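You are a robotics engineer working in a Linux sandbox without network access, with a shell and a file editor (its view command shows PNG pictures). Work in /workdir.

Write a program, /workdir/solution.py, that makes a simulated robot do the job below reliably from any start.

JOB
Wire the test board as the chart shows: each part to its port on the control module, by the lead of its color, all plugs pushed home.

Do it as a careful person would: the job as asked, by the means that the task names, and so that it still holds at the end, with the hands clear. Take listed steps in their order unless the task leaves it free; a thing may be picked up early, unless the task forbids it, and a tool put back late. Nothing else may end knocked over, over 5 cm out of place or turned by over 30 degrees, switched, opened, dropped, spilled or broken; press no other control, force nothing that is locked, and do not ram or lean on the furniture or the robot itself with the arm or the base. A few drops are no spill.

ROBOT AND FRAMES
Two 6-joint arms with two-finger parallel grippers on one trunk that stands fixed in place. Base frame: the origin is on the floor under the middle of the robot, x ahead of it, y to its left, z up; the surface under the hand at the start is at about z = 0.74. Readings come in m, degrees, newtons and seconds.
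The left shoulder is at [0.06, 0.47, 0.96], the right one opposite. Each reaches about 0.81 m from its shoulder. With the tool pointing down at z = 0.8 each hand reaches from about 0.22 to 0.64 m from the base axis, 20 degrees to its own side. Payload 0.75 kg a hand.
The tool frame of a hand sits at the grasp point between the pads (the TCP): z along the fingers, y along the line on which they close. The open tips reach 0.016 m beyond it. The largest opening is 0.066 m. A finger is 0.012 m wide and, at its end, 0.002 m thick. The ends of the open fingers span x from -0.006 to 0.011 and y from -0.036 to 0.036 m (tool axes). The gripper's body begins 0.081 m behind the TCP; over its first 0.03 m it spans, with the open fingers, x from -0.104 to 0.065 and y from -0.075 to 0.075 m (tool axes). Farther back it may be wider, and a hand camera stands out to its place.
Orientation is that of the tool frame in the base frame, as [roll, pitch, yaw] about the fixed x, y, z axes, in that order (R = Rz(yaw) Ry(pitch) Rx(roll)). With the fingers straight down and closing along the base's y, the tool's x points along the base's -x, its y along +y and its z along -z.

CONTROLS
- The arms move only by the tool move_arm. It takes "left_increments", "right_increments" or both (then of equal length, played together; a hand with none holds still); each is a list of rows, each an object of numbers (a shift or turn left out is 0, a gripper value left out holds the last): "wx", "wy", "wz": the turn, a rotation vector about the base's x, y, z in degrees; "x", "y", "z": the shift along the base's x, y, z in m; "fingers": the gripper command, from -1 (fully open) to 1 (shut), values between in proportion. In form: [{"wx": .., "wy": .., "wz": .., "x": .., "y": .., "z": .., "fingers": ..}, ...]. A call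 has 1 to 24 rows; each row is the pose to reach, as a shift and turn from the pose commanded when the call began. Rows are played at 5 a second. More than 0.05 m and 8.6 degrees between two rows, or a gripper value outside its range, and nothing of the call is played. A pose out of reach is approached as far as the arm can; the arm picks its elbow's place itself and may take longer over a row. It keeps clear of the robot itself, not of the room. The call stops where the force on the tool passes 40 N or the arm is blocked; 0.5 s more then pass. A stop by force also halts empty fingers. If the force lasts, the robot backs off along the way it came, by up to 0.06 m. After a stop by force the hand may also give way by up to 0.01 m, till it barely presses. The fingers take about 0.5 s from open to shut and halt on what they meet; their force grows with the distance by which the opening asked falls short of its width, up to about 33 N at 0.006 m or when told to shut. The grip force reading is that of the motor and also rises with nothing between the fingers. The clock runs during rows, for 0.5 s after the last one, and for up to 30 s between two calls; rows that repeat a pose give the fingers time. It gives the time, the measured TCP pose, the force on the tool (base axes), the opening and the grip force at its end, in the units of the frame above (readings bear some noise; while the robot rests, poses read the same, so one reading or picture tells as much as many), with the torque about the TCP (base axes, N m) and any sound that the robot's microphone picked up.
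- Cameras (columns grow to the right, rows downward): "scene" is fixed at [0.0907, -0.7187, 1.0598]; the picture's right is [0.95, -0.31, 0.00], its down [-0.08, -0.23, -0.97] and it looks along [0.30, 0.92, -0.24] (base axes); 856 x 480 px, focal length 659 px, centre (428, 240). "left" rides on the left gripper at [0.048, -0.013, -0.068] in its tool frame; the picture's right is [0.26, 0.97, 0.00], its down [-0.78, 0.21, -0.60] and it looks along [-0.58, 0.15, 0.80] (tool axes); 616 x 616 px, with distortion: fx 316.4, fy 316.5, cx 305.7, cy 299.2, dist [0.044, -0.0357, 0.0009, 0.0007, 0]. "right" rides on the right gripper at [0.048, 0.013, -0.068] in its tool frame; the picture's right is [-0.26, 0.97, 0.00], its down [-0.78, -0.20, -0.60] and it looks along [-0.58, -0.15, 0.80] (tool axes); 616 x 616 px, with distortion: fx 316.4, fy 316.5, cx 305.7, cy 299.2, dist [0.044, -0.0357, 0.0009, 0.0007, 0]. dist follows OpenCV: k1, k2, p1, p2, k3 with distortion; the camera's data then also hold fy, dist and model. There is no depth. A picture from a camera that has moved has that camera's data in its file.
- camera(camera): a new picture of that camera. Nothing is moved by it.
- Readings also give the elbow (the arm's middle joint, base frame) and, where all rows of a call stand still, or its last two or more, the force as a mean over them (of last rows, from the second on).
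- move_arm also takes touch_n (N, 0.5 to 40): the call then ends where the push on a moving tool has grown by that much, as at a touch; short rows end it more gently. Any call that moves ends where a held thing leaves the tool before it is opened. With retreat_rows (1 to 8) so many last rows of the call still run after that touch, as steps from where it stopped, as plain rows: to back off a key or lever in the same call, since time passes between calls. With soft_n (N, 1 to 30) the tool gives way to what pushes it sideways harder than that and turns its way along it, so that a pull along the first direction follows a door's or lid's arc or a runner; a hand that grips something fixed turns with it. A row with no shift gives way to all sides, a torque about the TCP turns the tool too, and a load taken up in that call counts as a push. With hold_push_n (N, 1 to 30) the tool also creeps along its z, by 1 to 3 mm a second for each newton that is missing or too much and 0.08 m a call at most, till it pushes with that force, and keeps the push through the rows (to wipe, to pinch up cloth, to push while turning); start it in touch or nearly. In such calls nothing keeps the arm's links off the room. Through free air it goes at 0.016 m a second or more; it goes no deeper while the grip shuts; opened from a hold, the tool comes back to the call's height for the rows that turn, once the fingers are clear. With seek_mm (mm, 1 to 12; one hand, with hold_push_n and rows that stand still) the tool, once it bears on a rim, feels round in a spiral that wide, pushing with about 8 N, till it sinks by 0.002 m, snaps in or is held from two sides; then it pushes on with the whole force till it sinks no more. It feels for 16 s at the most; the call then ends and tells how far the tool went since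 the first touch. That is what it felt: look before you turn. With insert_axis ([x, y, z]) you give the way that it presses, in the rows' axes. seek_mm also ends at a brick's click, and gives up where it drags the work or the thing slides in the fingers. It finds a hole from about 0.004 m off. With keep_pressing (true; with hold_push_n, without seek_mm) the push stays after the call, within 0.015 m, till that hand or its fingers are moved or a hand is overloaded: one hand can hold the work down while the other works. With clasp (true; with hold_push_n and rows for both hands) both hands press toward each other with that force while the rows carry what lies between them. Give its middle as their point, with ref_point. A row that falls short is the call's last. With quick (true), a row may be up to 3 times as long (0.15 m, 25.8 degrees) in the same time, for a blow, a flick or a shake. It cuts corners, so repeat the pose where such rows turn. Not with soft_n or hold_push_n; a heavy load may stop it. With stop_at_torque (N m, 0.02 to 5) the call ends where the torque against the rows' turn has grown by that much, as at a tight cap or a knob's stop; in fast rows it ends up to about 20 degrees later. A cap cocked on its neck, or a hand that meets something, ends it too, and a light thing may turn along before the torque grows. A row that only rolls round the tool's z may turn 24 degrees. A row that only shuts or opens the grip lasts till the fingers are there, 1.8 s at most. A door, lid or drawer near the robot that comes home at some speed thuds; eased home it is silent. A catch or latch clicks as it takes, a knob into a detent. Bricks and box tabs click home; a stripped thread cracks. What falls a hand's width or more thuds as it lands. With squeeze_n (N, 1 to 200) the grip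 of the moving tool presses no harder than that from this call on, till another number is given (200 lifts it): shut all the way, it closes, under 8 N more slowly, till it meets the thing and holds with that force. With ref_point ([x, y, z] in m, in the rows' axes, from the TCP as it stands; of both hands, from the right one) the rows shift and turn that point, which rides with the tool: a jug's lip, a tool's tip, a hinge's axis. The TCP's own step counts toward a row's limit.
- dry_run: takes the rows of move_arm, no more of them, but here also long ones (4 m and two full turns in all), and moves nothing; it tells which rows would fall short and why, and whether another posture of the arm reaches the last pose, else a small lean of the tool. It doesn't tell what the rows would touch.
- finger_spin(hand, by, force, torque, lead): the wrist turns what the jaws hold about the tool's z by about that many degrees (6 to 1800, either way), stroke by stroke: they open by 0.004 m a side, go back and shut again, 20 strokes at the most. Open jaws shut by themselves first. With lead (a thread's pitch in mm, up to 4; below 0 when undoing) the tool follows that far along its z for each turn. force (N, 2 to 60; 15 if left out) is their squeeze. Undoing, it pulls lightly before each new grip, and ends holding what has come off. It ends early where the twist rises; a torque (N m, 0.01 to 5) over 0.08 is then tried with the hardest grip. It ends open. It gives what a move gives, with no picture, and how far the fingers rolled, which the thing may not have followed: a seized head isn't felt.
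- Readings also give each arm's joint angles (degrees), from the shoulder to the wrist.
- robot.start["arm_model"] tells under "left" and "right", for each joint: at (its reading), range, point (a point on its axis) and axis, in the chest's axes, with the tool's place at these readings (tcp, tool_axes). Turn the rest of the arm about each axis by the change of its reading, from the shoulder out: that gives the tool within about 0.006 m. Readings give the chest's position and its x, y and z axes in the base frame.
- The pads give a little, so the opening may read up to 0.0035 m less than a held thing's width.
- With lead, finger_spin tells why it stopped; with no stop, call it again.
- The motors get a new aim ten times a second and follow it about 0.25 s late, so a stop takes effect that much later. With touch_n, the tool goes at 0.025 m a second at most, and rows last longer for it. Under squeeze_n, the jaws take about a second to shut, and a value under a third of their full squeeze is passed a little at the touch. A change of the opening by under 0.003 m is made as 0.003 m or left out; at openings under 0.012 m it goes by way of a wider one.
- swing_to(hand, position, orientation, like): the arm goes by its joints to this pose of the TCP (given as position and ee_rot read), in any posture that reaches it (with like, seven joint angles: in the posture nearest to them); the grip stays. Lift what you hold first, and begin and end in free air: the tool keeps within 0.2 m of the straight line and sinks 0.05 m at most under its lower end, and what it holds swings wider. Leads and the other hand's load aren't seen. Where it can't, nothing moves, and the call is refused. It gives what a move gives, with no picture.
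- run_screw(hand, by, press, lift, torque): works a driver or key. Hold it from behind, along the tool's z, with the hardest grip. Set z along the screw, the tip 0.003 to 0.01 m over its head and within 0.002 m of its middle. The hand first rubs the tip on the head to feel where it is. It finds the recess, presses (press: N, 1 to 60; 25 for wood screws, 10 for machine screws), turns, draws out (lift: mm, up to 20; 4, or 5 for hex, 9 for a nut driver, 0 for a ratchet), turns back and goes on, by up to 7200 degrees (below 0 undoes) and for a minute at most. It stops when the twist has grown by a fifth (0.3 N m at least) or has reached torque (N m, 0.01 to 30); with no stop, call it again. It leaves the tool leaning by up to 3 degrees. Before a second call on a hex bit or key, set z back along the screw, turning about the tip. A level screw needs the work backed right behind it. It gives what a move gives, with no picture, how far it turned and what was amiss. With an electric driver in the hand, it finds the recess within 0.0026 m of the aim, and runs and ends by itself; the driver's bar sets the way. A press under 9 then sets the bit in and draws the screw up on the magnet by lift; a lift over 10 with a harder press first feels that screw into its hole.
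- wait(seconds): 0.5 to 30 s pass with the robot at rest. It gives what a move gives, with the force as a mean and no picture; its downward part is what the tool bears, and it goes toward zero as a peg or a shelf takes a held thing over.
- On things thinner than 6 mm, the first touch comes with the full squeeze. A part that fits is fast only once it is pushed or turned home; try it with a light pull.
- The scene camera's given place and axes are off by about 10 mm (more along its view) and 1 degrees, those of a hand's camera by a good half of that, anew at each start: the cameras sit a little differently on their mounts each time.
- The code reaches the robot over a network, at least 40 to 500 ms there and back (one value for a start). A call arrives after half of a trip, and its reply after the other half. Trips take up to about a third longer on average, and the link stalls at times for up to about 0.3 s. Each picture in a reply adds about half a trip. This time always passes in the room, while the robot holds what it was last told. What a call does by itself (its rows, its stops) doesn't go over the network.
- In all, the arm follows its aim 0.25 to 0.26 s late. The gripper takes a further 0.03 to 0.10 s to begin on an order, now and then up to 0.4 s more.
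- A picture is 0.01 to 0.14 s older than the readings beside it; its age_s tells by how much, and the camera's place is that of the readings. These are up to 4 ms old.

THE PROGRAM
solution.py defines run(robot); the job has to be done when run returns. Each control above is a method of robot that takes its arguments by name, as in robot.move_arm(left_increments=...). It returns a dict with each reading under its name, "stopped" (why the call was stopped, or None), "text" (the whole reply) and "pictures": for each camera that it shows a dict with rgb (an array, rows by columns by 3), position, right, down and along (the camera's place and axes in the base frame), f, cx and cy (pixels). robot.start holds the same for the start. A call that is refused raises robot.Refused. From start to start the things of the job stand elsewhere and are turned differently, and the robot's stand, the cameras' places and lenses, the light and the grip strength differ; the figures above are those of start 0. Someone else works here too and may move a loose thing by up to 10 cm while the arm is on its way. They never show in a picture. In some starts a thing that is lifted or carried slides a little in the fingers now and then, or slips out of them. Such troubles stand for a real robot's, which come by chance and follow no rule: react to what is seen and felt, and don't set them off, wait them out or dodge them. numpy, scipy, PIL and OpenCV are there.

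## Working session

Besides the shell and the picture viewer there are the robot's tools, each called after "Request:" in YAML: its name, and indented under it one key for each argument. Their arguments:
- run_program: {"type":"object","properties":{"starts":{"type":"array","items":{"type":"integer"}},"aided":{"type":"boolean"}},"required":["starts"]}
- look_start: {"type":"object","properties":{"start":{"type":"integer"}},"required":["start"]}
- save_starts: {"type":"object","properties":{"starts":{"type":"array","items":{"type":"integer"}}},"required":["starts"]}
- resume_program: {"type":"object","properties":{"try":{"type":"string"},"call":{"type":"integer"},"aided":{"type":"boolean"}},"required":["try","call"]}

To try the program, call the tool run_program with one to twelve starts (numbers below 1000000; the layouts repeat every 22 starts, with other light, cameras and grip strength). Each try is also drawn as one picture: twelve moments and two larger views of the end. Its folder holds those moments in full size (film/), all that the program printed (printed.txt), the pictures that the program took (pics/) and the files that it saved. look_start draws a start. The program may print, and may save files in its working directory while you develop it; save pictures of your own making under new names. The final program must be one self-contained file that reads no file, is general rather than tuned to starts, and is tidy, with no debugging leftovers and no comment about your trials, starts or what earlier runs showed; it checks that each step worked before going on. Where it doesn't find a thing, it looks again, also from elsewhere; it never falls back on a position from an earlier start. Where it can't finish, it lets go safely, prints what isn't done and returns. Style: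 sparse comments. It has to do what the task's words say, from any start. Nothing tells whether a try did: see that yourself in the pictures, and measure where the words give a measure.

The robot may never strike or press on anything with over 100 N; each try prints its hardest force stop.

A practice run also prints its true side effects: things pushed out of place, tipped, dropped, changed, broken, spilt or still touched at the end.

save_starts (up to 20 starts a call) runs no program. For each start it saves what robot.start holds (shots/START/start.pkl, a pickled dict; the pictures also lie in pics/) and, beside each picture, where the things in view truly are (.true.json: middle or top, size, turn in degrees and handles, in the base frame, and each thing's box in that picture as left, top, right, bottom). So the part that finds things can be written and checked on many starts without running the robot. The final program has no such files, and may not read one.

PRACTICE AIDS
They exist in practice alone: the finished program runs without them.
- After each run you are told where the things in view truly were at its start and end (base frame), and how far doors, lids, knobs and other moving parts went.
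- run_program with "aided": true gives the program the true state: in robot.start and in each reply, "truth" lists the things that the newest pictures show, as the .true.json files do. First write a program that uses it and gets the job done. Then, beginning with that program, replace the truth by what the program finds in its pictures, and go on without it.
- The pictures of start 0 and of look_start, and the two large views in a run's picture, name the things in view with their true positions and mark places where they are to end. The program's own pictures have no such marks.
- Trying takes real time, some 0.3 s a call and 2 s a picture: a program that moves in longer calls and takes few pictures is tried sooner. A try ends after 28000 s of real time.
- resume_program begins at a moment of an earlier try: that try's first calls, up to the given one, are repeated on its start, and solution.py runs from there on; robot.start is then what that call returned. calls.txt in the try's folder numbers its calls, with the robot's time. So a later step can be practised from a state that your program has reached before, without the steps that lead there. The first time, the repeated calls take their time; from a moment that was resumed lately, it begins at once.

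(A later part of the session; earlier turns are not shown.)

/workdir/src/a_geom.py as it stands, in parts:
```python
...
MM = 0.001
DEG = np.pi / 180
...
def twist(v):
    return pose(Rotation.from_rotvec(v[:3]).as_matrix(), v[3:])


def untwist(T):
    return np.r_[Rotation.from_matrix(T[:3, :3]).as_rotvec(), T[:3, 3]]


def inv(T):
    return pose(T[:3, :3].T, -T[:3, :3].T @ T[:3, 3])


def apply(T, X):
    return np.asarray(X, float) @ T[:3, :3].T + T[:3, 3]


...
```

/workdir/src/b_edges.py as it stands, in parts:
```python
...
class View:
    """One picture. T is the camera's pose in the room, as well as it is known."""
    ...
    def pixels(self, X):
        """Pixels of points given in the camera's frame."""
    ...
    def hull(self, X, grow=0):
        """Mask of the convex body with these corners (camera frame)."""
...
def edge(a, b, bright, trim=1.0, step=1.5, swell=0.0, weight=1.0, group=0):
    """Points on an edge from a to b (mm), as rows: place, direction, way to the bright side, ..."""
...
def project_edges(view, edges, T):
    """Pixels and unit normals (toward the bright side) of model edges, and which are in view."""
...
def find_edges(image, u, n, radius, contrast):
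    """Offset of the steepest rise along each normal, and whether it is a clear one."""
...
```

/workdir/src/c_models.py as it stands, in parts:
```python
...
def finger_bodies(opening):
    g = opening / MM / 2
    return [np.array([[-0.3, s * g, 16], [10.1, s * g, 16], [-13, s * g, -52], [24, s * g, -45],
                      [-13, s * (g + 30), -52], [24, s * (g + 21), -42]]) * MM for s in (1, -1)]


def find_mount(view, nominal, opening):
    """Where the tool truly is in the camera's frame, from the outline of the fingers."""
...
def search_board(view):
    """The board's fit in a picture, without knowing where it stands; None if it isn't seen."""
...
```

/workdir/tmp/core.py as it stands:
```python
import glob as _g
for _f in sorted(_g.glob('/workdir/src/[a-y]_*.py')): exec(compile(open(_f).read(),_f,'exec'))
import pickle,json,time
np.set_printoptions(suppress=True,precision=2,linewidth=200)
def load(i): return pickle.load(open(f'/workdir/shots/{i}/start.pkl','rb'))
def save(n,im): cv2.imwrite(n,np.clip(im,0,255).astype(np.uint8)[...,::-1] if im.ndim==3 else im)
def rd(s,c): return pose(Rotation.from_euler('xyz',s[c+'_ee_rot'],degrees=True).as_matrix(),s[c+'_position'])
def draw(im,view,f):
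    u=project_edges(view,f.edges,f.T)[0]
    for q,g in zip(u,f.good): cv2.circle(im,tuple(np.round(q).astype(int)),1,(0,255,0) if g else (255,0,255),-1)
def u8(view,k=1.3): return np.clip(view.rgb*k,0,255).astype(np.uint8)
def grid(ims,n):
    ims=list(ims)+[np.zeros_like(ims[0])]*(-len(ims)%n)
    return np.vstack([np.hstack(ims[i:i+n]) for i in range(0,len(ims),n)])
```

Request:
run_program:
  starts: [0,3,5,8]
  aided: true

```text
start 0: the program ran to its end; ended at 82 s after 53 calls; force stops 0; side effects: none; picture: runs/008_start0/film.png
truly, at the start (base frame, m): yellow lead middle [0.215, 0.031, 0.743]; yellow plug middle [0.212, 0.237, 0.748], turned 1.0 degrees; yellow plug middle [0.217, -0.175, 0.748], turned -179.0 degrees; red lead middle [0.318, 0.19, 0.743]; red plug middle [0.332, 0.396, 0.748], turned -3.0 degrees; red plug middle [0.308, -0.015, 0.748], turned 176.0 degrees; white lead middle [0.384, 0.036, 0.743]; white plug middle [0.42, 0.238, 0.748], turned -19.0 degrees; white plug middle [0.388, -0.168, 0.748], turned -176.0 degrees; blue lead middle [0.349, 0.033, 0.743]; blue plug middle [0.373, 0.237, 0.748], turned 0.0 degrees; blue plug middle [0.33, -0.172, 0.748], turned 179.0 degrees; green lead middle [0.407, 0.114, 0.743]; green plug middle [0.386, 0.319, 0.748], turned 6.0 degrees; green plug middle [0.428, -0.091, 0.748], turned -174.0 degrees; thumb nut middle [0.51, 0.591, 0.864], turned -90.0 degrees
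truly, at the end (base frame, m): yellow lead middle [0.215, 0.031, 0.743]; yellow plug middle [0.212, 0.237, 0.748], turned 1.0 degrees; yellow plug middle [0.217, -0.175, 0.748], turned -179.0 degrees; red lead middle [0.318, 0.19, 0.743]; red plug middle [0.332, 0.396, 0.748], turned -3.0 degrees; red plug middle [0.308, -0.015, 0.748], turned 176.0 degrees; white lead middle [0.384, 0.036, 0.743]; white plug middle [0.42, 0.238, 0.748], turned -19.0 degrees; white plug middle [0.388, -0.168, 0.748], turned -176.0 degrees; blue lead middle [0.349, 0.033, 0.743]; blue plug middle [0.373, 0.237, 0.748], turned 0.0 degrees; blue plug middle [0.33, -0.172, 0.748], turned 179.0 degrees; green lead middle [0.407, 0.114, 0.743]; green plug middle [0.386, 0.319, 0.748], turned 6.0 degrees; green plug middle [0.428, -0.091, 0.748], turned -174.0 degrees; thumb nut middle [0.51, 0.591, 0.864], turned -90.0 degrees
24.  21.  37.] err [ 0.04  0.65  0.22 -0.51 -0.16  0.55] [-1.4  1.2 -5.8] None False 25.6
left [0.4  0.05 0.87] q [ -55.   56.   47.   10.   79. -102.] err [-0.36  1.43 -1.65  0.68  1.84 -0.34] [-1.2  0.2 -4.5] None False 30.8
left [0.38 0.15 0.87] q [ -51.   39.   78.   16.   67. -108.] err [ 0.24 -0.24 -0.51 -0.06  0.32  0.54] [ 2.6 -0.4  4.2] None False 33.0
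left [0.33 0.2  0.9 ] q [-45.  23.  96.   0.  62. -45.] err [ 0.15 -0.4  -0.3  -0.72  0.49  0.19] [-0.5 -1.2  4.1] None False 36.2
left [0.42 0.14 0.9 ] q [ -56.   31.   96.   61.   42. -100.] err [-0.02  0.75  0.2   0.45  0.14 -0.83] [-0.4  1.8 -6.5] None False 39.4
left [0.33 0.45 1.  ] q [ -4.  -4. 107.   0.  77.  -4.] err [ 0.33 -0.45 -1.78 -0.88  1.58  0.79] [ 2.1 -1.6 11.3] None False 43.9
right [ 0.38 -0.08  0.98] q [ 46.  52.  34.  11. 105.  48.] err [ 0.02  2.41 -2.46  0.14  1.56  0.25] [ 1.5  2.1 -8.9] None False 47.0
right [ 0.42 -0.02  0.9 ] q [ 64.  48.  66. -51.  55.  91.] err [ 0.13 -0.01  0.12 -0.8  -0.21  0.48] [0.3 1.1 1. ] None False 51.0
right [ 0.42 -0.01  0.86] q [ 62.  53.  60. -38.  55.  81.] err [-0.03 -0.17  0.86  0.09  0.   -0.14] [-1.8 -3.7 -3.4] None False 53.0
right [ 0.43 -0.05  0.83] q [ 57.  51.  68. -34.  48.  78.] err [-0.43 -0.25 -0.27  0.22 -0.36 -0.3 ] [4.  0.3 3.8] None False 55.0
right [ 0.42 -0.12  0.84] q [ 50.  41.  81. -21.  46.  63.] err [ 0.11 -0.25 -0.27  0.13  0.56  0.25] [-0.4  0.8  3.2] None False 57.0
right [ 0.42 -0.2   0.85] q [ 40.  34.  91. -11.  47.  47.] err [ 0.24 -0.18  0.17  0.11 -0.51 -0.24] [-0.7  2.5  0.8] None False 59.2
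right [ 0.38 -0.2   0.88] q [ 40.  21. 106.  -0.  34.   0.] err [-0.19  0.01 -0.73  0.88  0.92 -1.  ] [1.  1.3 2.8] None False 62.0
right [ 0.36 -0.05  0.87] q [ 53.  34.  91.   8.  26. -13.] err [-0.27  0.73  0.32  0.31 -0.01 -0.4 ] [-0.2 -3.6 -8.4] None False 64.4
right [ 0.4  -0.05  0.87] q [ 55.  56.  47. -10.  79. 102.] err [ 0.56  1.39 -2.21 -1.3   2.81  0.54] [-1.3 -0.8 -0.8] None False 69.2
right [ 0.38 -0.1   0.87] q [ 55.  44.  68. -16.  70. 101.] err [ 0.03 -0.07 -0.61  0.18  0.13 -0.21] [1.  2.8 3.4] None False 71.2
right [ 0.33 -0.1   0.9 ] q [54. 36. 76. -0. 69. 54.] err [-0.12  0.13 -0.62  0.62  0.54 -0.14] [-0.1  1.7  2. ] None False 74.0
right [ 0.42 -0.02  0.9 ] q [ 64.  48.  66. -51.  55.  91.] err [ 0.13  0.27  0.79 -0.81 -0.12  0.88] [-1.1 -2.3 -5.6] None False 77.0
right [ 0.33 -0.45  1.  ] q [  4.  -4. 107.  -0.  77.   4.] err [-0.66 -0.83 -2.04  1.    2.6  -0.83] [-0.6  0.3 14.4] None False 82.0

start 3: the program ran to its end; ended at 64 s after 53 calls; force stops 0; side effects: none; picture: runs/008_start3/film.png
truly, at the start (base frame, m): yellow lead middle [0.243, -0.018, 0.743]; yellow plug middle [0.246, 0.188, 0.748], turned -1.0 degrees; yellow plug middle [0.24, -0.224, 0.748], turned 179.0 degrees; red lead middle [0.287, 0.132, 0.743]; red plug middle [0.269, 0.337, 0.748], turned 5.0 degrees; red plug middle [0.304, -0.073, 0.748], turned -175.0 degrees; white lead middle [0.322, -0.032, 0.743]; white plug middle [0.306, 0.173, 0.748], turned 5.0 degrees; white plug middle [0.338, -0.237, 0.748], turned -175.0 degrees; blue lead middle [0.356, 0.042, 0.743]; blue plug middle [0.343, 0.247, 0.748], turned 3.0 degrees; blue plug middle [0.37, -0.164, 0.748], turned -176.0 degrees; green lead middle [0.375, -0.021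, 0.743]; green plug middle [0.358, 0.184, 0.748], turned 4.0 degrees; green plug middle [0.392, -0.226, 0.748], turned -175.0 degrees; thumb nut middle [0.51, 0.491, 0.864], turned -90.0 degrees
truly, at the end (base frame, m): yellow lead middle [0.243, -0.018, 0.743]; yellow plug middle [0.246, 0.188, 0.748], turned -1.0 degrees; yellow plug middle [0.24, -0.224, 0.748], turned 179.0 degrees; red lead middle [0.287, 0.132, 0.743]; red plug middle [0.269, 0.337, 0.748], turned 5.0 degrees; red plug middle [0.304, -0.073, 0.748], turned -175.0 degrees; white lead middle [0.322, -0.032, 0.743]; white plug middle [0.306, 0.173, 0.748], turned 5.0 degrees; white plug middle [0.338, -0.237, 0.748], turned -175.0 degrees; blue lead middle [0.356, 0.042, 0.743]; blue plug middle [0.343, 0.247, 0.748], turned 3.0 degrees; blue plug middle [0.37, -0.164, 0.748], turned -176.0 degrees; green lead middle [0.375, -0.021, 0.743]; green plug middle [0.358, 0.184, 0.748], turned 4.0 degrees; green plug middle [0.392, -0.226, 0.748], turned -175.0 degrees; thumb nut middle [0.51, 0.491, 0.864], turned -90.0 degrees
1.  37.] err [-0.06  1.01 -0.04 -0.04  0.1   0.21] [-1.7  0.7 -7.6] None False 19.3
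left [0.4  0.05 0.87] q [ -55.   56.   47.   10.   79. -102.] err [-0.17  0.86 -0.98  1.03  2.08 -0.24] [-0.5  4.4 -2.2] None False 23.9
left [0.38 0.15 0.87] q [ -51.   39.   78.   16.   67. -108.] err [-0.23 -0.25 -0.46 -0.21  0.1  -0.06] [-0.2 -3.7  3.9] None False 25.4
left [0.33 0.2  0.9 ] q [-45.  23.  96.   0.  62. -45.] err [ 0.58  0.09 -1.   -0.72  0.7   1.02] [ 3.6 -1.2  4. ] None False 28.0
left [0.42 0.14 0.9 ] q [ -56.   31.   96.   61.   42. -100.] err [ 0.05  0.36  0.25  0.11  0.34 -0.62] [-0.4  2.9 -4. ] None False 30.6
left [0.33 0.45 1.  ] q [ -4.  -4. 107.   0.  77.  -4.] err [ 0.58 -0.94 -0.67 -0.88  0.96  1.06] [-1.  -0.2  7.9] None False 34.3
right [ 0.38 -0.08  0.98] q [ 46.  52.  34.  11. 105.  48.] err [ 0.67  1.13  0.65 -0.08 -0.38  0.67] [ -4.7   3.3 -13.2] None False 37.1
right [ 0.42 -0.02  0.9 ] q [ 64.  48.  66. -51.  55.  91.] err [-0.41 -0.33  0.53 -0.86 -0.74 -0.09] [ 4.  -1.9  1.8] None False 40.3
right [ 0.42 -0.01  0.86] q [ 62.  53.  60. -38.  55.  81.] err [-0.13 -0.35  0.76  0.63 -0.06 -0.51] [-1.9 -3.1 -1.9] None False 41.6
right [ 0.43 -0.05  0.83] q [ 57.  51.  68. -34.  48.  78.] err [-0.13 -0.07 -0.38 -0.08  0.    0.53] [2.4 1.  2.9] None False 43.0
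right [ 0.42 -0.12  0.84] q [ 50.  41.  81. -21.  46.  63.] err [-0.2  -0.64  0.66  0.1  -0.62 -0.26] [ 0.2 -1.3  2.4] None False 44.4
right [ 0.42 -0.2   0.85] q [ 40.  34.  91. -11.  47.  47.] err [ 0.28 -0.04 -0.37  0.15  0.78  0.02] [-1.6  1.6  1.7] None False 45.9
right [ 0.38 -0.2   0.88] q [ 40.  21. 106.  -0.  34.   0.] err [-0.38  0.25 -0.53  1.57 -0.21 -1.76] [2.7 2.6 1.3] None False 48.1
right [ 0.36 -0.05  0.87] q [ 53.  34.  91.   8.  26. -13.] err [ 0.3   0.56  0.06 -0.29  0.26  0.4 ] [-3.2 -0.3 -5.9] None False 49.8
right [ 0.4  -0.05  0.87] q [ 55.  56.  47. -10.  79. 102.] err [ 0.06  1.17 -1.6  -1.02  2.34  0.47] [ 1.1 -3.9 -2. ] None False 54.0
right [ 0.38 -0.1   0.87] q [ 55.  44.  68. -16.  70. 101.] err [-0.08 -0.1  -0.56  0.05  0.   -0.65] [2.2 2.2 3.5] None False 55.3
right [ 0.33 -0.1   0.9 ] q [54. 36. 76. -0. 69. 54.] err [ 0.07  0.03 -0.51  0.75  0.38 -0.19] [-1.6  2.9  2.3] None False 57.5
right [ 0.42 -0.02  0.9 ] q [ 64.  48.  66. -51.  55.  91.] err [ 0.    0.38  0.52 -0.48  0.05  0.57] [-0.3 -2.7 -5.8] None False 59.8
right [ 0.33 -0.45  1.  ] q [  4.  -4. 107.  -0.  77.   4.] err [-0.28 -0.54 -1.9   0.69  2.08 -0.1 ] [ 0.8  1.1 12.3] None False 64.2

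start 5: the program ran to its end; ended at 71 s after 53 calls; force stops 0; side effects: none; picture: runs/008_start5/film.png
truly, at the start (base frame, m): yellow lead middle [0.217, 0.1, 0.743]; yellow plug middle [0.223, 0.306, 0.748], turned -2.0 degrees; yellow plug middle [0.212, -0.106, 0.748], turned 178.0 degrees; red lead middle [0.368, 0.285, 0.743]; red plug middle [0.396, 0.489, 0.748], turned -7.0 degrees; red plug middle [0.349, 0.08, 0.748], turned 174.0 degrees; white lead middle [0.295, 0.137, 0.743]; white plug middle [0.313, 0.342, 0.748], turned -5.0 degrees; white plug middle [0.277, -0.068, 0.748], turned 175.0 degrees; blue lead middle [0.403, 0.089, 0.743]; blue plug middle [0.384, 0.293, 0.748], turned 2.0 degrees; blue plug middle [0.424, -0.116, 0.748], turned -174.0 degrees; green lead middle [0.391, 0.086, 0.744]; green plug middle [0.429, 0.285, 0.748], turned 0.0 degrees; green plug middle [0.349, -0.113, 0.748], turned 176.0 degrees; scaled impeller middle [0.495, 0.55, 0.752], turned -70.0 degrees
truly, at the end (base frame, m): yellow lead middle [0.217, 0.1, 0.743]; yellow plug middle [0.223, 0.306, 0.748], turned -2.0 degrees; yellow plug middle [0.212, -0.106, 0.748], turned 178.0 degrees; red lead middle [0.368, 0.285, 0.743]; red plug middle [0.396, 0.489, 0.748], turned -7.0 degrees; red plug middle [0.349, 0.08, 0.748], turned 174.0 degrees; white lead middle [0.295, 0.137, 0.743]; white plug middle [0.313, 0.342, 0.748], turned -5.0 degrees; white plug middle [0.277, -0.068, 0.748], turned 175.0 degrees; blue lead middle [0.403, 0.089, 0.743]; blue plug middle [0.384, 0.293, 0.748], turned 2.0 degrees; blue plug middle [0.424, -0.116, 0.748], turned -174.0 degrees; green lead middle [0.391, 0.086, 0.744]; green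 plug middle [0.429, 0.285, 0.748], turned 0.0 degrees; green plug middle [0.349, -0.113, 0.748], turned 176.0 degrees; thumb nut middle [0.51, 0.641, 0.864], turned -90.0 degrees
. -24.  21.  37.] err [-0.42  0.65  0.23 -0.23 -0.24  0.24] [-3.6 -0.9 -5.8] None False 21.8
left [0.4  0.05 0.87] q [ -55.   56.   47.   10.   79. -102.] err [ 0.13  1.07 -1.11  0.73  1.95 -0.21] [ 1.2  5.  -3.7] None False 26.6
left [0.38 0.15 0.87] q [ -51.   39.   78.   16.   67. -108.] err [-0.78  0.18 -0.77 -0.04  0.18 -0.3 ] [-2.3 -7.1  2.1] None False 28.3
left [0.33 0.2  0.9 ] q [-45.  23.  96.   0.  62. -45.] err [ 0.77 -0.53 -0.23 -0.96  0.49  1.22] [1.7 1.4 4.6] None False 31.1
left [0.42 0.14 0.9 ] q [ -56.   31.   96.   61.   42. -100.] err [ 0.06  0.77 -0.06 -0.18  0.57 -0.39] [-0.   2.8 -6. ] None False 33.9
left [0.33 0.45 1.  ] q [ -4.  -4. 107.   0.  77.  -4.] err [ 0.53 -0.3  -1.47 -1.    1.41  0.93] [ 1.5 -1.   9. ] None False 37.9
right [ 0.38 -0.08  0.98] q [ 46.  52.  34.  11. 105.  48.] err [ 0.63  0.9   1.67 -0.08 -1.51  0.09] [ -4.1   3.6 -16.6] None False 40.8
right [ 0.42 -0.02  0.9 ] q [ 64.  48.  66. -51.  55.  91.] err [ 0.04  0.22 -0.22 -0.5  -0.38  0.1 ] [1.  2.3 0.1] None False 44.2
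right [ 0.42 -0.01  0.86] q [ 62.  53.  60. -38.  55.  81.] err [-0.07 -0.18  0.4   0.    0.61  0.05] [-0.5 -4.  -0.7] None False 45.8
right [ 0.43 -0.05  0.83] q [ 57.  51.  68. -34.  48.  78.] err [-0.41  0.07 -0.23  0.3  -0.6  -0.2 ] [3.4 0.5 0.5] None False 47.4
right [ 0.42 -0.12  0.84] q [ 50.  41.  81. -21.  46.  63.] err [-0.16 -0.07 -0.75  0.43  0.31 -0.38] [2.6 2.1 4. ] None False 49.1
right [ 0.42 -0.2   0.85] q [ 40.  34.  91. -11.  47.  47.] err [ 0.22 -0.46  0.25 -0.15  0.5   0.1 ] [-2.5 -0.6  2.2] None False 50.9
right [ 0.38 -0.2   0.88] q [ 40.  21. 106.  -0.  34.   0.] err [-0.26 -0.35 -0.15  1.17  0.3  -1.12] [0.1 0.6 3. ] None False 53.3
right [ 0.36 -0.05  0.87] q [ 53.  34.  91.   8.  26. -13.] err [-0.11  0.32  1.03  1.51 -0.71 -1.98] [-3.4 -3.  -7.6] None False 55.4
right [ 0.4  -0.05  0.87] q [ 55.  56.  47. -10.  79. 102.] err [ 0.28  2.01 -3.19 -0.96  3.22  0.53] [ 1.  -0.3 -1.9] None False 60.0
right [ 0.38 -0.1   0.87] q [ 55.  44.  68. -16.  70. 101.] err [-0.26 -0.07 -0.42  0.34 -0.23 -0.79] [2.5 1.7 2.3] None False 61.6
right [ 0.33 -0.1   0.9 ] q [54. 36. 76. -0. 69. 54.] err [ 0.12  0.33 -0.97  0.68  0.61 -0.02] [-1.   4.1  2.1] None False 64.0
right [ 0.42 -0.02  0.9 ] q [ 64.  48.  66. -51.  55.  91.] err [ 0.08 -0.3   1.5  -0.53 -0.34  0.99] [-2.5 -4.3 -4.8] None False 66.6
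right [ 0.33 -0.45  1.  ] q [  4.  -4. 107.  -0.  77.   4.] err [-0.28 -0.52 -2.14  0.87  2.01 -0.54] [ 2.1  1.8 13.5] None False 71.2

start 8: the program ran to its end; ended at 64 s after 53 calls; force stops 0; side effects: none; picture: runs/008_start8/film.png
truly, at the start (base frame, m): yellow lead middle [0.277, 0.068, 0.743]; yellow plug middle [0.262, 0.274, 0.748], turned 4.0 degrees; yellow plug middle [0.292, -0.137, 0.748], turned -176.0 degrees; red lead middle [0.404, 0.159, 0.743]; red plug middle [0.412, 0.364, 0.748], turned -2.0 degrees; red plug middle [0.396, -0.047, 0.748], turned 178.0 degrees; white lead middle [0.361, 0.021, 0.743]; white plug middle [0.37, 0.226, 0.748], turned -2.0 degrees; white plug middle [0.352, -0.185, 0.748], turned 178.0 degrees; blue lead middle [0.492, 0.1, 0.743]; blue plug middle [0.494, 0.306, 0.748], turned 0.0 degrees; blue plug middle [0.491, -0.106, 0.748], turned 180.0 degrees; green lead middle [0.462, -0.001, 0.743]; green plug middle [0.458, 0.205, 0.748], turned 1.0 degrees; green plug middle [0.467, -0.207, 0.748], turned -179.0 degrees; scaled impeller middle [0.545, 0.45, 0.752], turned -70.0 degrees
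truly, at the end (base frame, m): yellow lead middle [0.277, 0.068, 0.743]; yellow plug middle [0.262, 0.274, 0.748], turned 4.0 degrees; yellow plug middle [0.292, -0.137, 0.748], turned -176.0 degrees; red lead middle [0.404, 0.159, 0.743]; red plug middle [0.412, 0.364, 0.748], turned -2.0 degrees; red plug middle [0.396, -0.047, 0.748], turned 178.0 degrees; white lead middle [0.361, 0.021, 0.743]; white plug middle [0.37, 0.226, 0.748], turned -2.0 degrees; white plug middle [0.352, -0.185, 0.748], turned 178.0 degrees; blue lead middle [0.492, 0.1, 0.743]; blue plug middle [0.494, 0.306, 0.748], turned 0.0 degrees; blue plug middle [0.491, -0.106, 0.748], turned 180.0 degrees; green lead middle [0.462, -0.001, 0.743]; green plug middle [0.458, 0.205, 0.748], turned 1.0 degrees; green plug middle [0.467, -0.207, 0.748], turned -179.0 degrees; thumb nut middle [0.56, 0.541, 0.864], turned -90.0 degrees
 37.] err [-0.25  0.84  0.3   0.39 -0.34 -0.25] [-2.6  1.  -7.7] None False 19.1
left [0.4  0.05 0.87] q [ -55.   56.   47.   10.   79. -102.] err [-0.24  1.37 -1.74  0.7   2.37 -0.2 ] [-1.   2.1 -3.4] None False 23.7
left [0.38 0.15 0.87] q [ -51.   39.   78.   16.   67. -108.] err [-0.22 -0.46 -0.25  0.28  0.02 -0.52] [ 0.8 -2.4  5. ] None False 25.2
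left [0.33 0.2  0.9 ] q [-45.  23.  96.   0.  62. -45.] err [ 0.22  0.19 -0.98 -0.87  1.16  1.02] [ 0.3 -2.   3.3] None False 27.7
left [0.42 0.14 0.9 ] q [ -56.   31.   96.   61.   42. -100.] err [ 0.11  0.7   0.41  1.16  0.19 -1.51] [ 0.9  3.4 -6. ] None False 30.2
left [0.33 0.45 1.  ] q [ -4.  -4. 107.   0.  77.  -4.] err [ 0.41 -0.98 -0.98 -1.29  1.38  0.86] [-1.3 -2.4  9.7] None False 33.9
right [ 0.38 -0.08  0.98] q [ 46.  52.  34.  11. 105.  48.] err [ 0.11  1.1   0.45  0.28 -0.25  0.07] [ -1.6   1.1 -11.7] None False 36.9
right [ 0.42 -0.02  0.9 ] q [ 64.  48.  66. -51.  55.  91.] err [-0.   -0.06  0.37 -0.9  -0.06  0.43] [ 1.1 -1.2  0.3] None False 40.0
right [ 0.42 -0.01  0.86] q [ 62.  53.  60. -38.  55.  81.] err [-0.19 -0.04  0.14  0.31  0.   -0.37] [ 0.5 -1.6 -0.9] None False 41.4
right [ 0.43 -0.05  0.83] q [ 57.  51.  68. -34.  48.  78.] err [-0.18 -0.16  0.06  0.13 -0.2   0.06] [ 1.2 -0.4  1.1] None False 42.7
right [ 0.42 -0.12  0.84] q [ 50.  41.  81. -21.  46.  63.] err [ 0.15 -0.07 -0.33  0.08  0.45  0.08] [-0.4  1.3  2. ] None False 44.0
right [ 0.42 -0.2   0.85] q [ 40.  34.  91. -11.  47.  47.] err [ 0.1  -0.39 -0.01  0.27  0.23 -0.34] [-0.9  1.   2.9] None False 45.5
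right [ 0.38 -0.2   0.88] q [ 40.  21. 106.  -0.  34.   0.] err [-0.15  0.01 -0.34  1.23  0.13 -0.97] [0.5 2.1 1.6] None False 47.6
right [ 0.36 -0.05  0.87] q [ 53.  34.  91.   8.  26. -13.] err [ 0.02  0.41  0.39  0.73 -0.22 -1.12] [-2.3 -1.1 -5.5] None False 49.3
right [ 0.4  -0.05  0.87] q [ 55.  56.  47. -10.  79. 102.] err [ 0.03  1.34 -2.06 -0.94  2.5   0.37] [ 1.8 -2.9 -1.4] None False 53.4
right [ 0.38 -0.1   0.87] q [ 55.  44.  68. -16.  70. 101.] err [-0.06  0.13 -0.86  0.43  0.34 -0.68] [1.1 2.9 2.7] None False 54.8
right [ 0.33 -0.1   0.9 ] q [54. 36. 76. -0. 69. 54.] err [-0.05 -0.14 -0.18  0.58  0.09 -0.26] [-0.7  1.5  2. ] None False 56.9
right [ 0.42 -0.02  0.9 ] q [ 64.  48.  66. -51.  55.  91.] err [-0.1   0.24  0.56 -0.55 -0.09  0.83] [ 0.6 -2.8 -4.5] None False 59.2
right [ 0.33 -0.45  1.  ] q [  4.  -4. 107.  -0.  77.   4.] err [-0.82 -0.65 -1.46  1.1   1.84 -0.82] [-0.3 -0.1 10.6] None False 63.5
```

```bash
cd /workdir; head -c 1200 runs/008_start0/calls.txt; cat > tmp/cal1.py <<'E'
from core import *
out={}
for st in (0,3,5,8):
    L=pickle.load(open(f'/workdir/runs/008_start{st}/log.pkl','rb')); M={}; ims=[]
    for i,(c,p,m,truth,slack) in enumerate(L):
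        v=View(p); nom=inv(v.T)@rd(m,c)
        if c not in M or m[c+'_opening']<.05:
            f=find_mount(v,nom,m[c+'_opening']); M.setdefault(c,f.T); print(c,round(f.share,2),(inv(f.T)-inv(nom))[:3,3]*1e3,untwist(inv(f.T)@nom)[:3]/DEG)
        for b in finger_bodies(m[c+'_opening']): v.blocked|=v.hull(apply(M[c],b),4)
        t=time.time(); f=search_board(v); im=u8(v)
        if f is None: print(i,None); ims.append(im[::2,::2]); continue
        B=v.T@f.T; print(i,c,f.count,round(f.share,2),untwist(B)*[57.3,57.3,57.3,1e3,1e3,1e3],round(time.time()-t,2))
        draw(im,v,f); ims.append(im[::2,::2])
    save(f'/workdir/tmp/z{st}.png',grid(ims,6))
E
cd tmp; python3 cal1.py
```

```text
1 3.2 s move_arm
2 5.2 s move_arm
3 5.6 s camera
4 9.2 s move_arm
5 9.6 s camera
6 11.5 s move_arm
7 11.9 s camera
8 13.6 s move_arm
9 13.9 s camera
10 15.8 s move_arm
11 16.2 s camera
12 18.0 s move_arm
13 18.4 s camera
14 20.2 s move_arm
15 20.6 s camera
16 23.2 s move_arm
17 23.6 s camera
18 25.6 s move_arm
19 26.0 s camera
20 30.8 s move_arm
21 31.2 s camera
22 33.0 s move_arm
23 33.4 s camera
24 36.2 s move_arm
25 36.6 s camera
26 39.4 s move_arm
27 39.8 s camera
28 43.9 s move_arm
29 47.0 s move_arm
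30 47.3 s camera
31 51.0 s move_arm
32 51.3 s camera
33 53.0 s move_arm
34 53.3 s camera
35 55.0 s move_arm
36 55.3 s camera
37 57.0 s move_arm
38 57.3 s camera
39 59.2 s move_arm
40 59.5 s camera
41 62.0 s move_arm
42 62.4 s camera
43 64.4 s move_arm
44 64.8 s camera
45 69.2 s move_arm
46 69.6 s camera
47 71.2 s move_arm
48 71.6 s camera
49 74.0 s move_arm
50 74.4 s camera
51 77.0 s move_arm
52 77.4 s camera
53 82.0 s move_arm
left 0.93 [-5.13  0.6   1.55] [ 0.39 -0.07 -0.14]
0 None
1 left 436 0.98 [  1.15  -1.08  -5.55 481.14 108.07 775.05] 0.44
2 left 511 0.95 [ -0.26  -2.01  -5.59 490.99 104.73 780.8 ] 0.61
3 left 380 0.95 [  0.02  -2.49  -5.41 493.12 105.95 780.68] 0.53
4 left 329 0.99 [ -0.99  -2.81  -5.44 485.27 105.7  783.98] 0.53
5 None
6 None
7 left 546 0.99 [ -0.12  -4.29  -4.38 486.19 113.6  787.66] 0.37
8 left 459 0.99 [ -0.14  -4.96  -3.85 498.1  114.86 789.82] 0.42
9 left 334 0.94 [ -1.37  -1.76  -4.95 498.82  97.97 780.81] 0.35
10 left 280 0.99 [ -1.44  -2.12  -5.33 489.84  96.65 782.78] 0.36
11 left 417 1.0 [ -2.11  -3.37  -4.54 488.7   98.49 791.  ] 0.39
left 0.71 [-6.4   0.11  2.  ] [ 0.38  0.03 -0.48]
12 left 479 0.96 [  1.08  -0.92  -5.56 481.02 107.57 775.14] 0.41
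right 0.9 [ 0.13 -4.02 -1.79] [-0.43 -0.13  0.47]
13 None
14 right 529 0.98 [ -4.52  -2.49   2.32 501.5  117.35 770.79] 0.41
15 right 543 0.96 [ -4.3   -2.14   3.01 498.04 120.92 769.49] 0.42
16 right 378 0.88 [ -4.19  -2.04   3.49 493.95 122.1  765.84] 0.35
17 right 274 0.95 [ -4.2   -1.76   3.83 486.63 122.27 759.38] 0.23
18 None
19 right 307 0.98 [ -4.28  -2.21   4.26 473.73 121.61 752.47] 0.36
20 right 459 0.96 [ -3.68  -2.69   4.53 484.98 125.83 765.18] 0.38
21 right 296 0.95 [ -2.39  -1.17   4.03 492.16 122.4  770.18] 0.3
22 None
23 right 279 0.93 [ -2.29  -1.86   5.07 481.5  126.29 768.3 ] 0.38
right 0.63 [-1.39 -3.98 -1.05] [-0.09  0.11  0.18]
24 right 537 0.97 [ -4.53  -2.4    2.36 500.87 117.86 770.59] 0.52
left 0.9 [ 0.04 -0.55 -4.47] [ 0.39 -0.01 -0.29]
0 None
1 left 407 0.82 [ -1.4    0.38   1.42 500.66  23.83 776.03] 0.42
2 left 552 0.87 [ -1.56   0.01   1.24 498.45  22.36 775.48] 0.44
3 left 409 0.9 [ -1.61   0.21   1.19 498.53  22.49 775.39] 0.34
4 None
5 None
6 None
7 left 363 0.94 [ -1.61  -1.52   1.46 505.47  21.   783.24] 0.37
8 left 420 0.94 [ -1.65  -0.94   1.51 503.65  21.8  780.34] 0.36
9 left 337 0.91 [ -1.95   0.98   0.63 494.7   19.88 775.04] 0.33
10 left 269 0.94 [ -1.85   0.1    0.99 496.14  20.99 776.81] 0.28
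11 left 204 0.88 [ -1.39  -0.92   1.54 499.34  19.58 777.67] 0.35
left 0.65 [-0.92 -0.71 -2.52] [ 0.22 -0.08 -0.27]
12 left 399 0.82 [ -1.47   0.26   1.35 500.39  23.67 776.31] 0.39
right 0.96 [-2.6  -2.79 10.91] [-0.26 -0.05  0.49]
13 None
14 right 578 0.99 [ -1.12  -3.2    2.01 492.63  28.36 790.3 ] 0.43
15 right 646 0.99 [ -1.16  -3.06   1.94 492.83  27.73 790.94] 0.41
16 right 430 0.89 [ -1.2   -3.1    2.29 491.    27.72 789.12] 0.36
17 right 302 0.91 [ -1.41  -2.61   2.35 489.66  25.98 786.68] 0.23
18 None
19 right 563 1.0 [ -2.03  -1.39   2.72 481.79  19.89 778.61] 0.4
20 right 459 1.0 [ -1.99  -1.7    2.79 488.18  19.75 782.27] 0.37
21 right 328 0.95 [ -1.33  -3.43   1.49 501.49  26.76 792.63] 0.35
22 right 422 0.95 [ -1.11  -3.5    2.06 497.89  28.3  792.26] 0.38
23 right 479 1.0 [ -1.37  -2.83   1.83 497.51  23.22 790.28] 0.4
right 0.57 [-4.05 -2.93 10.03] [ 0.1   0.19 -0.03]
24 right 610 0.99 [ -1.07  -3.39   2.05 492.72  29.16 790.79] 0.43
left 0.74 [ 4.12 -6.21 -7.13] [ 0.27  0.08 -0.26]
0 None
1 None
2 left 480 0.92 [  5.17  -4.42  -3.01 523.98 178.18 787.37] 0.37
3 left 374 0.86 [  5.31  -4.3   -2.88 523.58 175.4  789.85] 0.38
4 left 455 0.91 [  5.51  -2.75  -3.63 515.   177.75 774.27] 0.43
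5 left 414 1.0 [  5.07  -0.83  -4.32 503.29 179.18 762.85] 0.52
6 left 349 0.93 [  4.78  -0.46  -4.57 492.93 178.35 754.37] 0.52
7 left 512 0.94 [  4.37  -0.87  -5.21 497.65 168.82 757.17] 0.46
8 left 485 0.88 [  4.13  -1.49  -6.   508.68 154.7  767.47] 0.56
9 left 469 0.96 [  5.39  -2.76  -2.56 514.59 185.2  786.76] 0.4
10 left 361 0.93 [  5.21  -1.95  -3.29 511.86 182.52 779.53] 0.35
11 left 444 0.98 [  4.54  -1.8   -4.44 508.36 181.31 769.  ] 0.39
left 0.6 [ 2.21 -4.78 -2.88] [-0.01 -0.    0.1 ]
12 None
right 0.85 [-3.16  0.11  5.01] [-0.41  0.02  0.26]
13 None
14 right 365 0.87 [ -3.1   -2.1    1.66 495.3  158.46 771.77] 0.37
15 right 405 0.82 [ -2.95  -1.74   2.22 492.06 162.01 772.38] 0.43
16 None
17 right 205 0.83 [ -2.31  -1.61   3.16 481.3  164.05 769.77] 0.35
18 None
19 right 186 0.88 [ -1.83  -2.05   3.6  473.14 164.   767.22] 0.36
20 right 422 0.87 [ -2.01  -2.13   3.37 487.16 165.38 771.56] 0.4
21 None
22 None
23 right 173 0.85 [ -1.26  -2.25   3.35 480.72 170.55 777.23] 0.36
right 0.59 [-4.04  0.77  5.35] [-0.14  0.07  0.15]
24 right 344 0.76 [ -3.32  -2.2    1.62 495.26 158.76 771.05] 0.4
left 0.94 [  7.37   0.44 -10.22] [ 0.53 -0.12 -0.55]
0 None
1 None
2 left 550 0.99 [  4.98  -1.08  -3.61 566.56  74.35 771.91] 0.37
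3 left 476 0.97 [  5.15  -1.04  -3.31 568.23  73.28 774.48] 0.34
4 left 363 1.0 [  4.42   0.03  -4.29 556.21  72.14 761.28] 0.37
5 left 226 0.97 [  3.43   0.82  -4.94 541.8   69.95 754.42] 0.4
6 None
7 left 434 0.99 [  3.7    0.02  -5.21 534.38  59.05 750.52] 0.4
8 left 491 0.96 [  3.97  -1.12  -5.44 545.14  50.49 762.32] 0.43
9 left 361 0.99 [  3.05  -0.34  -4.22 559.45  76.88 768.42] 0.45
10 None
11 left 346 0.98 [  2.83   0.36  -5.16 543.79  64.82 755.74] 0.54
left 0.68 [ 3.98  1.5  -3.  ] [-0.01  0.03 -0.05]
12 left 705 0.99 [  5.29  -1.86  -2.55 568.36  79.   774.9 ] 0.54
right 0.83 [-0.3   2.14 -3.01] [-0.56  0.01  0.65]
13 right 401 0.9 [ -0.02  -1.64  -5.   558.66  50.64 779.88] 0.43
14 None
15 right 446 0.8 [  3.66  -1.22  -4.54 554.14  62.81 780.14] 0.39
16 right 231 0.72 [  2.49  -0.91  -6.18 560.24  60.85 780.5 ] 0.4
17 right 198 0.79 [  2.81  -2.26  -4.78 562.41  58.53 786.23] 0.38
18 None
19 right 433 0.86 [  2.4   -1.06  -5.57 574.66  54.23 785.67] 0.4
20 right 372 0.88 [  2.36   0.56  -5.29 560.44  54.4  775.26] 0.35
21 right 211 0.83 [  1.15  -2.54  -5.64 558.2   57.28 779.87] 0.31
22 right 175 0.78 [  1.44  -2.26  -5.76 562.88  55.84 781.75] 0.38
23 right 310 0.79 [  0.42  -1.64  -6.2  564.64  47.58 777.4 ] 0.41
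right 0.51 [-2.45  1.43  1.26] [ 0.09  0.05 -0.09]
24 right 625 0.82 [  4.26  -1.28  -3.92 554.01  67.44 781.26] 0.51
```

```bash
cd /workdir/tmp; cat > a.py <<'E'
from core import *
ims=[]
for st in (0,3,5,8):
    L=pickle.load(open(f'/workdir/runs/008_start{st}/log.pkl','rb'))
    for i in (0,12,13,24):
        c,p,m,truth,slack=L[i]
        v=View(p); nom=inv(v.T)@rd(m,c)
        f=find_mount(v,nom,m[c+'_opening']); im=np.clip(255*(v.rgb/255)**.6,0,255).astype(np.uint8); draw(im,v,f); ims.append(im[130:450,70:540])
save('z.png',grid(ims,4))
E
python3 a.py
```

```text
(no output)
```

View /workdir/tmp/z.png

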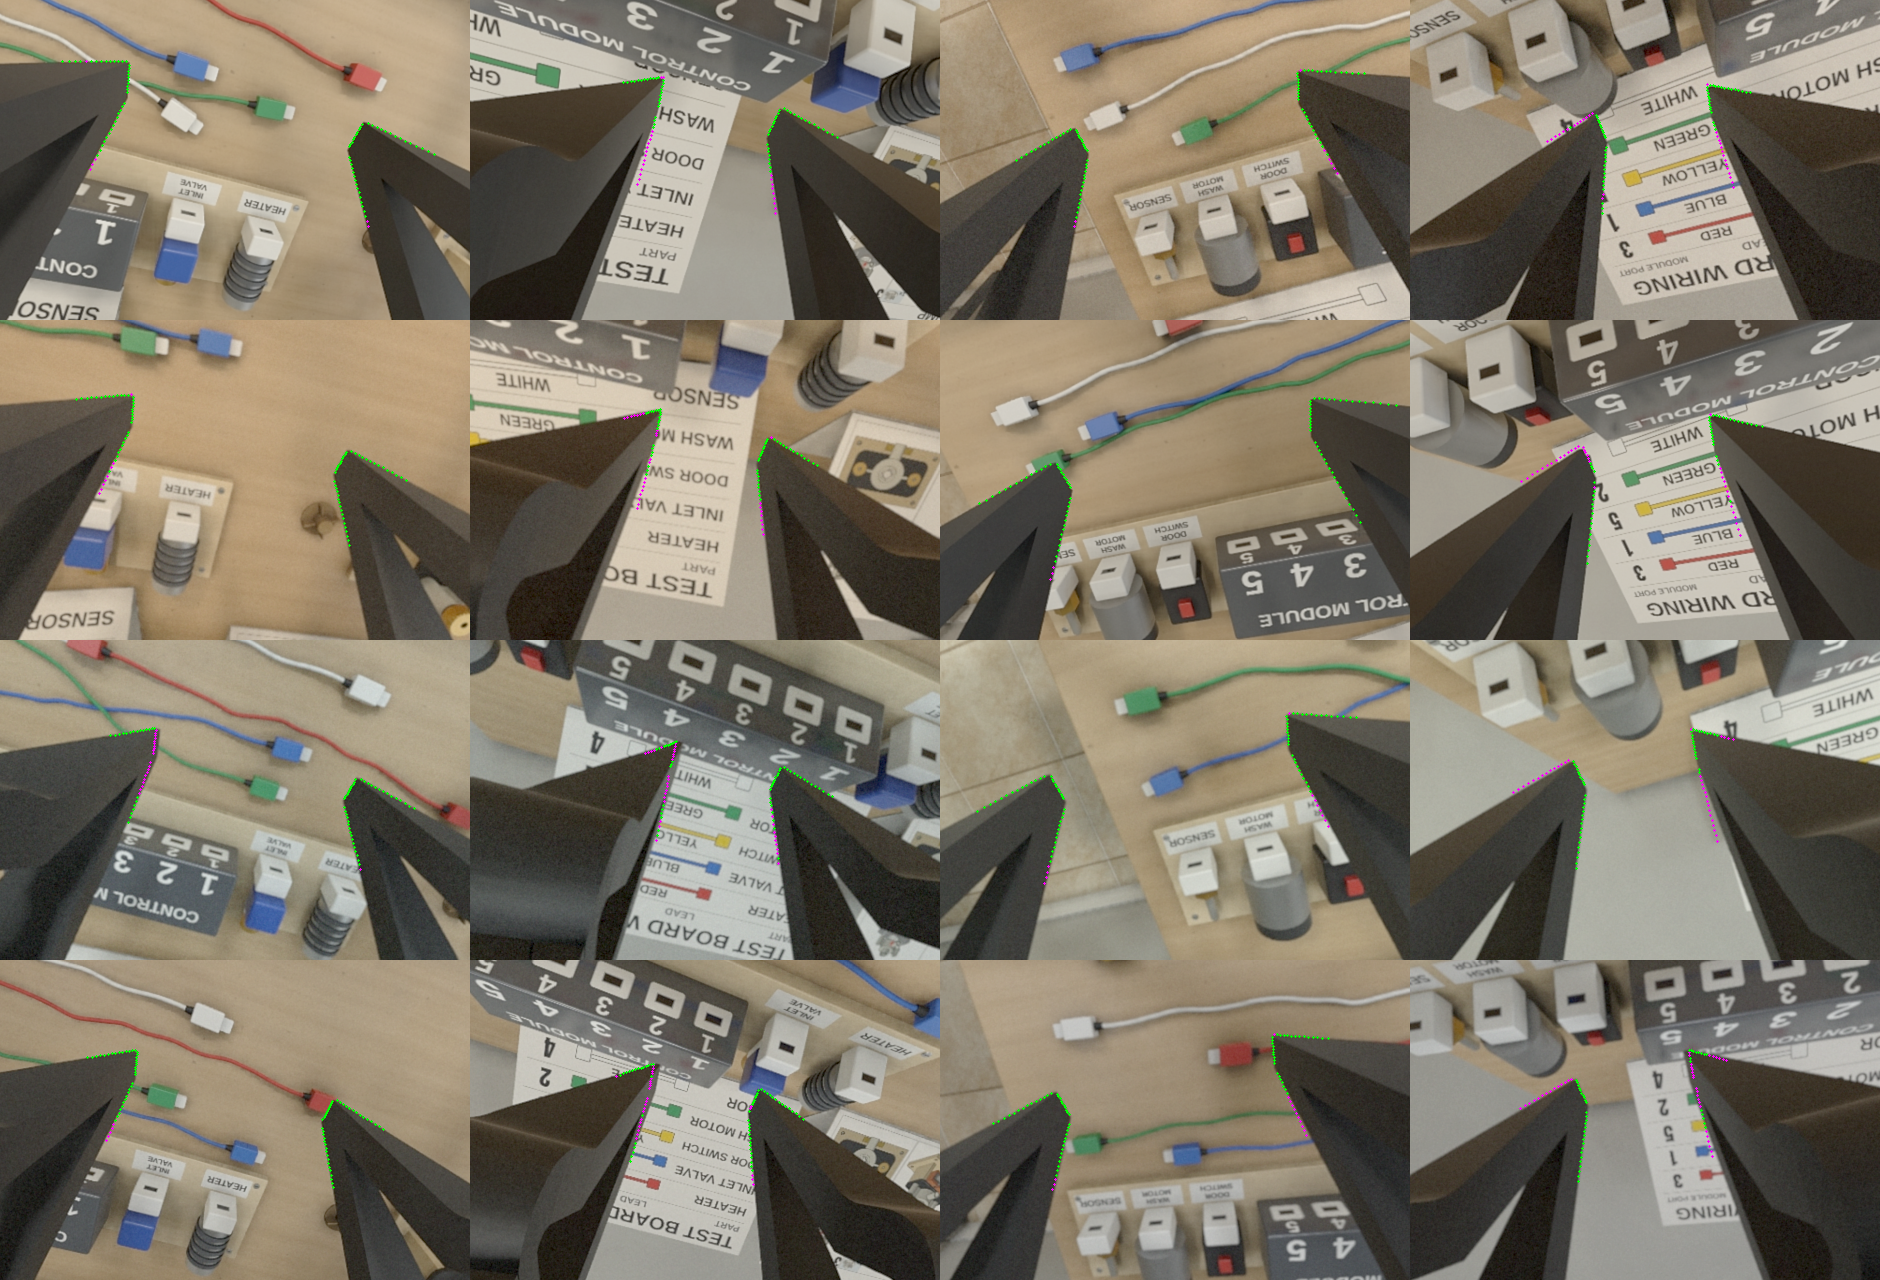

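```bash
cd /workdir/tmp; cat > fing2.py <<'E'
from core import *
def model(P,opening):
    g,rows=opening/MM/2,[]
    xa,xb,yi,fx,fy,ro,rx,ry,zb=P
    for s in (1,-1):
        rows+=edge([xa,s*(g+yi),16],[xa+fx,s*(g+yi+fy),-14],[0,-s,0],3,group=0)
        rows+=edge([xa,s*(g+yi),16],[xb,s*(g+yi),zb],[0,-s,1],1.3,10.4/10-.1,group=1)[:8]
        rows+=edge([xb,s*(g+ro),zb],[xb+rx,s*(g+ry),-9],[1,0,1],3,1.5,group=2)[:13]
    return np.array(rows)
P=np.array([-.3,10.1,0,-5.5,0,-.9,5.8,7.4,16.])
cams=[]
for st in (0,3,5,8):
    L=pickle.load(open(f'/workdir/runs/008_start{st}/log.pkl','rb'))
    for idx in ((0,3,11,12),(13,16,23,24)):
        vs=[]
        for i in idx:
            c,p,m,truth,slack=L[i]; v=View(p); vs.append((v,60*np.log(v.rgb.mean(2)+15),m[c+'_opening']))
            if len(vs)==1: nom=inv(v.T)@rd(m,c); T=find_mount(v,nom,m[c+'_opening']).T
        cams.append((nom,untwist(T@inv(nom)),vs))
x=np.r_[P,np.concatenate([c[1] for c in cams])]
P0=P.copy()
for radius in (6,5,4,3,2,2):
    obs=[]
    for k,(nom,_,vs) in enumerate(cams):
        T=twist(x[9+6*k:15+6*k])@nom
        for v,im,op in vs:
            E=model(x[:9],op); u,n,seen=project_edges(v,E,T); off,ok=find_edges(im,u,n,radius,3)
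            obs.append((k,v,op,u+n*off[:,None],n,ok,len(E)))
    def res(x):
        r=[]
        Ms={}
        for k,v,op,u,n,ok,N in obs:
            if op not in Ms: Ms[op]=model(x[:9],op)
            E=Ms[op]; T=twist(x[9+6*k:15+6*k])@cams[k][0]
            assert len(E)==N
            r.append((((v.pixels(apply(T,E[:,:3]))-u)*n).sum(1))[ok])
        r=np.concatenate(r); res.r=r
        r=np.sign(r)*np.sqrt(np.log1p((r/.5)**2))*.5
        return np.r_[r,(x[9:].reshape(-1,6)/np.r_[[.4*DEG]*3,[4*MM]*3]).ravel(),(x[:9]-P0)/np.r_[.3,3,3,3,3,3,3,3,1]]
    x=least_squares(res,x,x_scale=np.r_[[1]*9,[.002]*48],max_nfev=8).x
    res(x); print(radius,x[:9],np.median(abs(res.r)),(abs(res.r)<1).mean())
for k in range(8): print(x[9+6*k:15+6*k]*[57.3,57.3,57.3,1e3,1e3,1e3],cams[k][1]*[57.3,57.3,57.3,1e3,1e3,1e3])
for k,v,op,u,n,ok,N in obs[:16]:
    E=model(x[:9],op); T=twist(x[9+6*k:15+6*k])@cams[k][0]; r=(((v.pixels(apply(T,E[:,:3]))-u)*n).sum(1))
    if k<2 and 0 or op<.05 or k==0: print(k,op,np.round(r*ok,1))
E
python3 fing2.py
```

```text
Traceback (most recent call last):
  File "/workdir/tmp/fing2.py", line 40, in <module>
    x=least_squares(res,x,x_scale=np.r_[[1]*9,[.002]*48],max_nfev=8).x
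      ~~~~~~~~~~~~~^^^^^^^^^^^^^^^^^^^^^^^^^^^^^^^^^^^^^^^^^^^^^^^^^
  File "/workdir/tmp/fing2.py", line 35, in res
    assert len(E)==N
           ^^^^^^^^^
AssertionError
```

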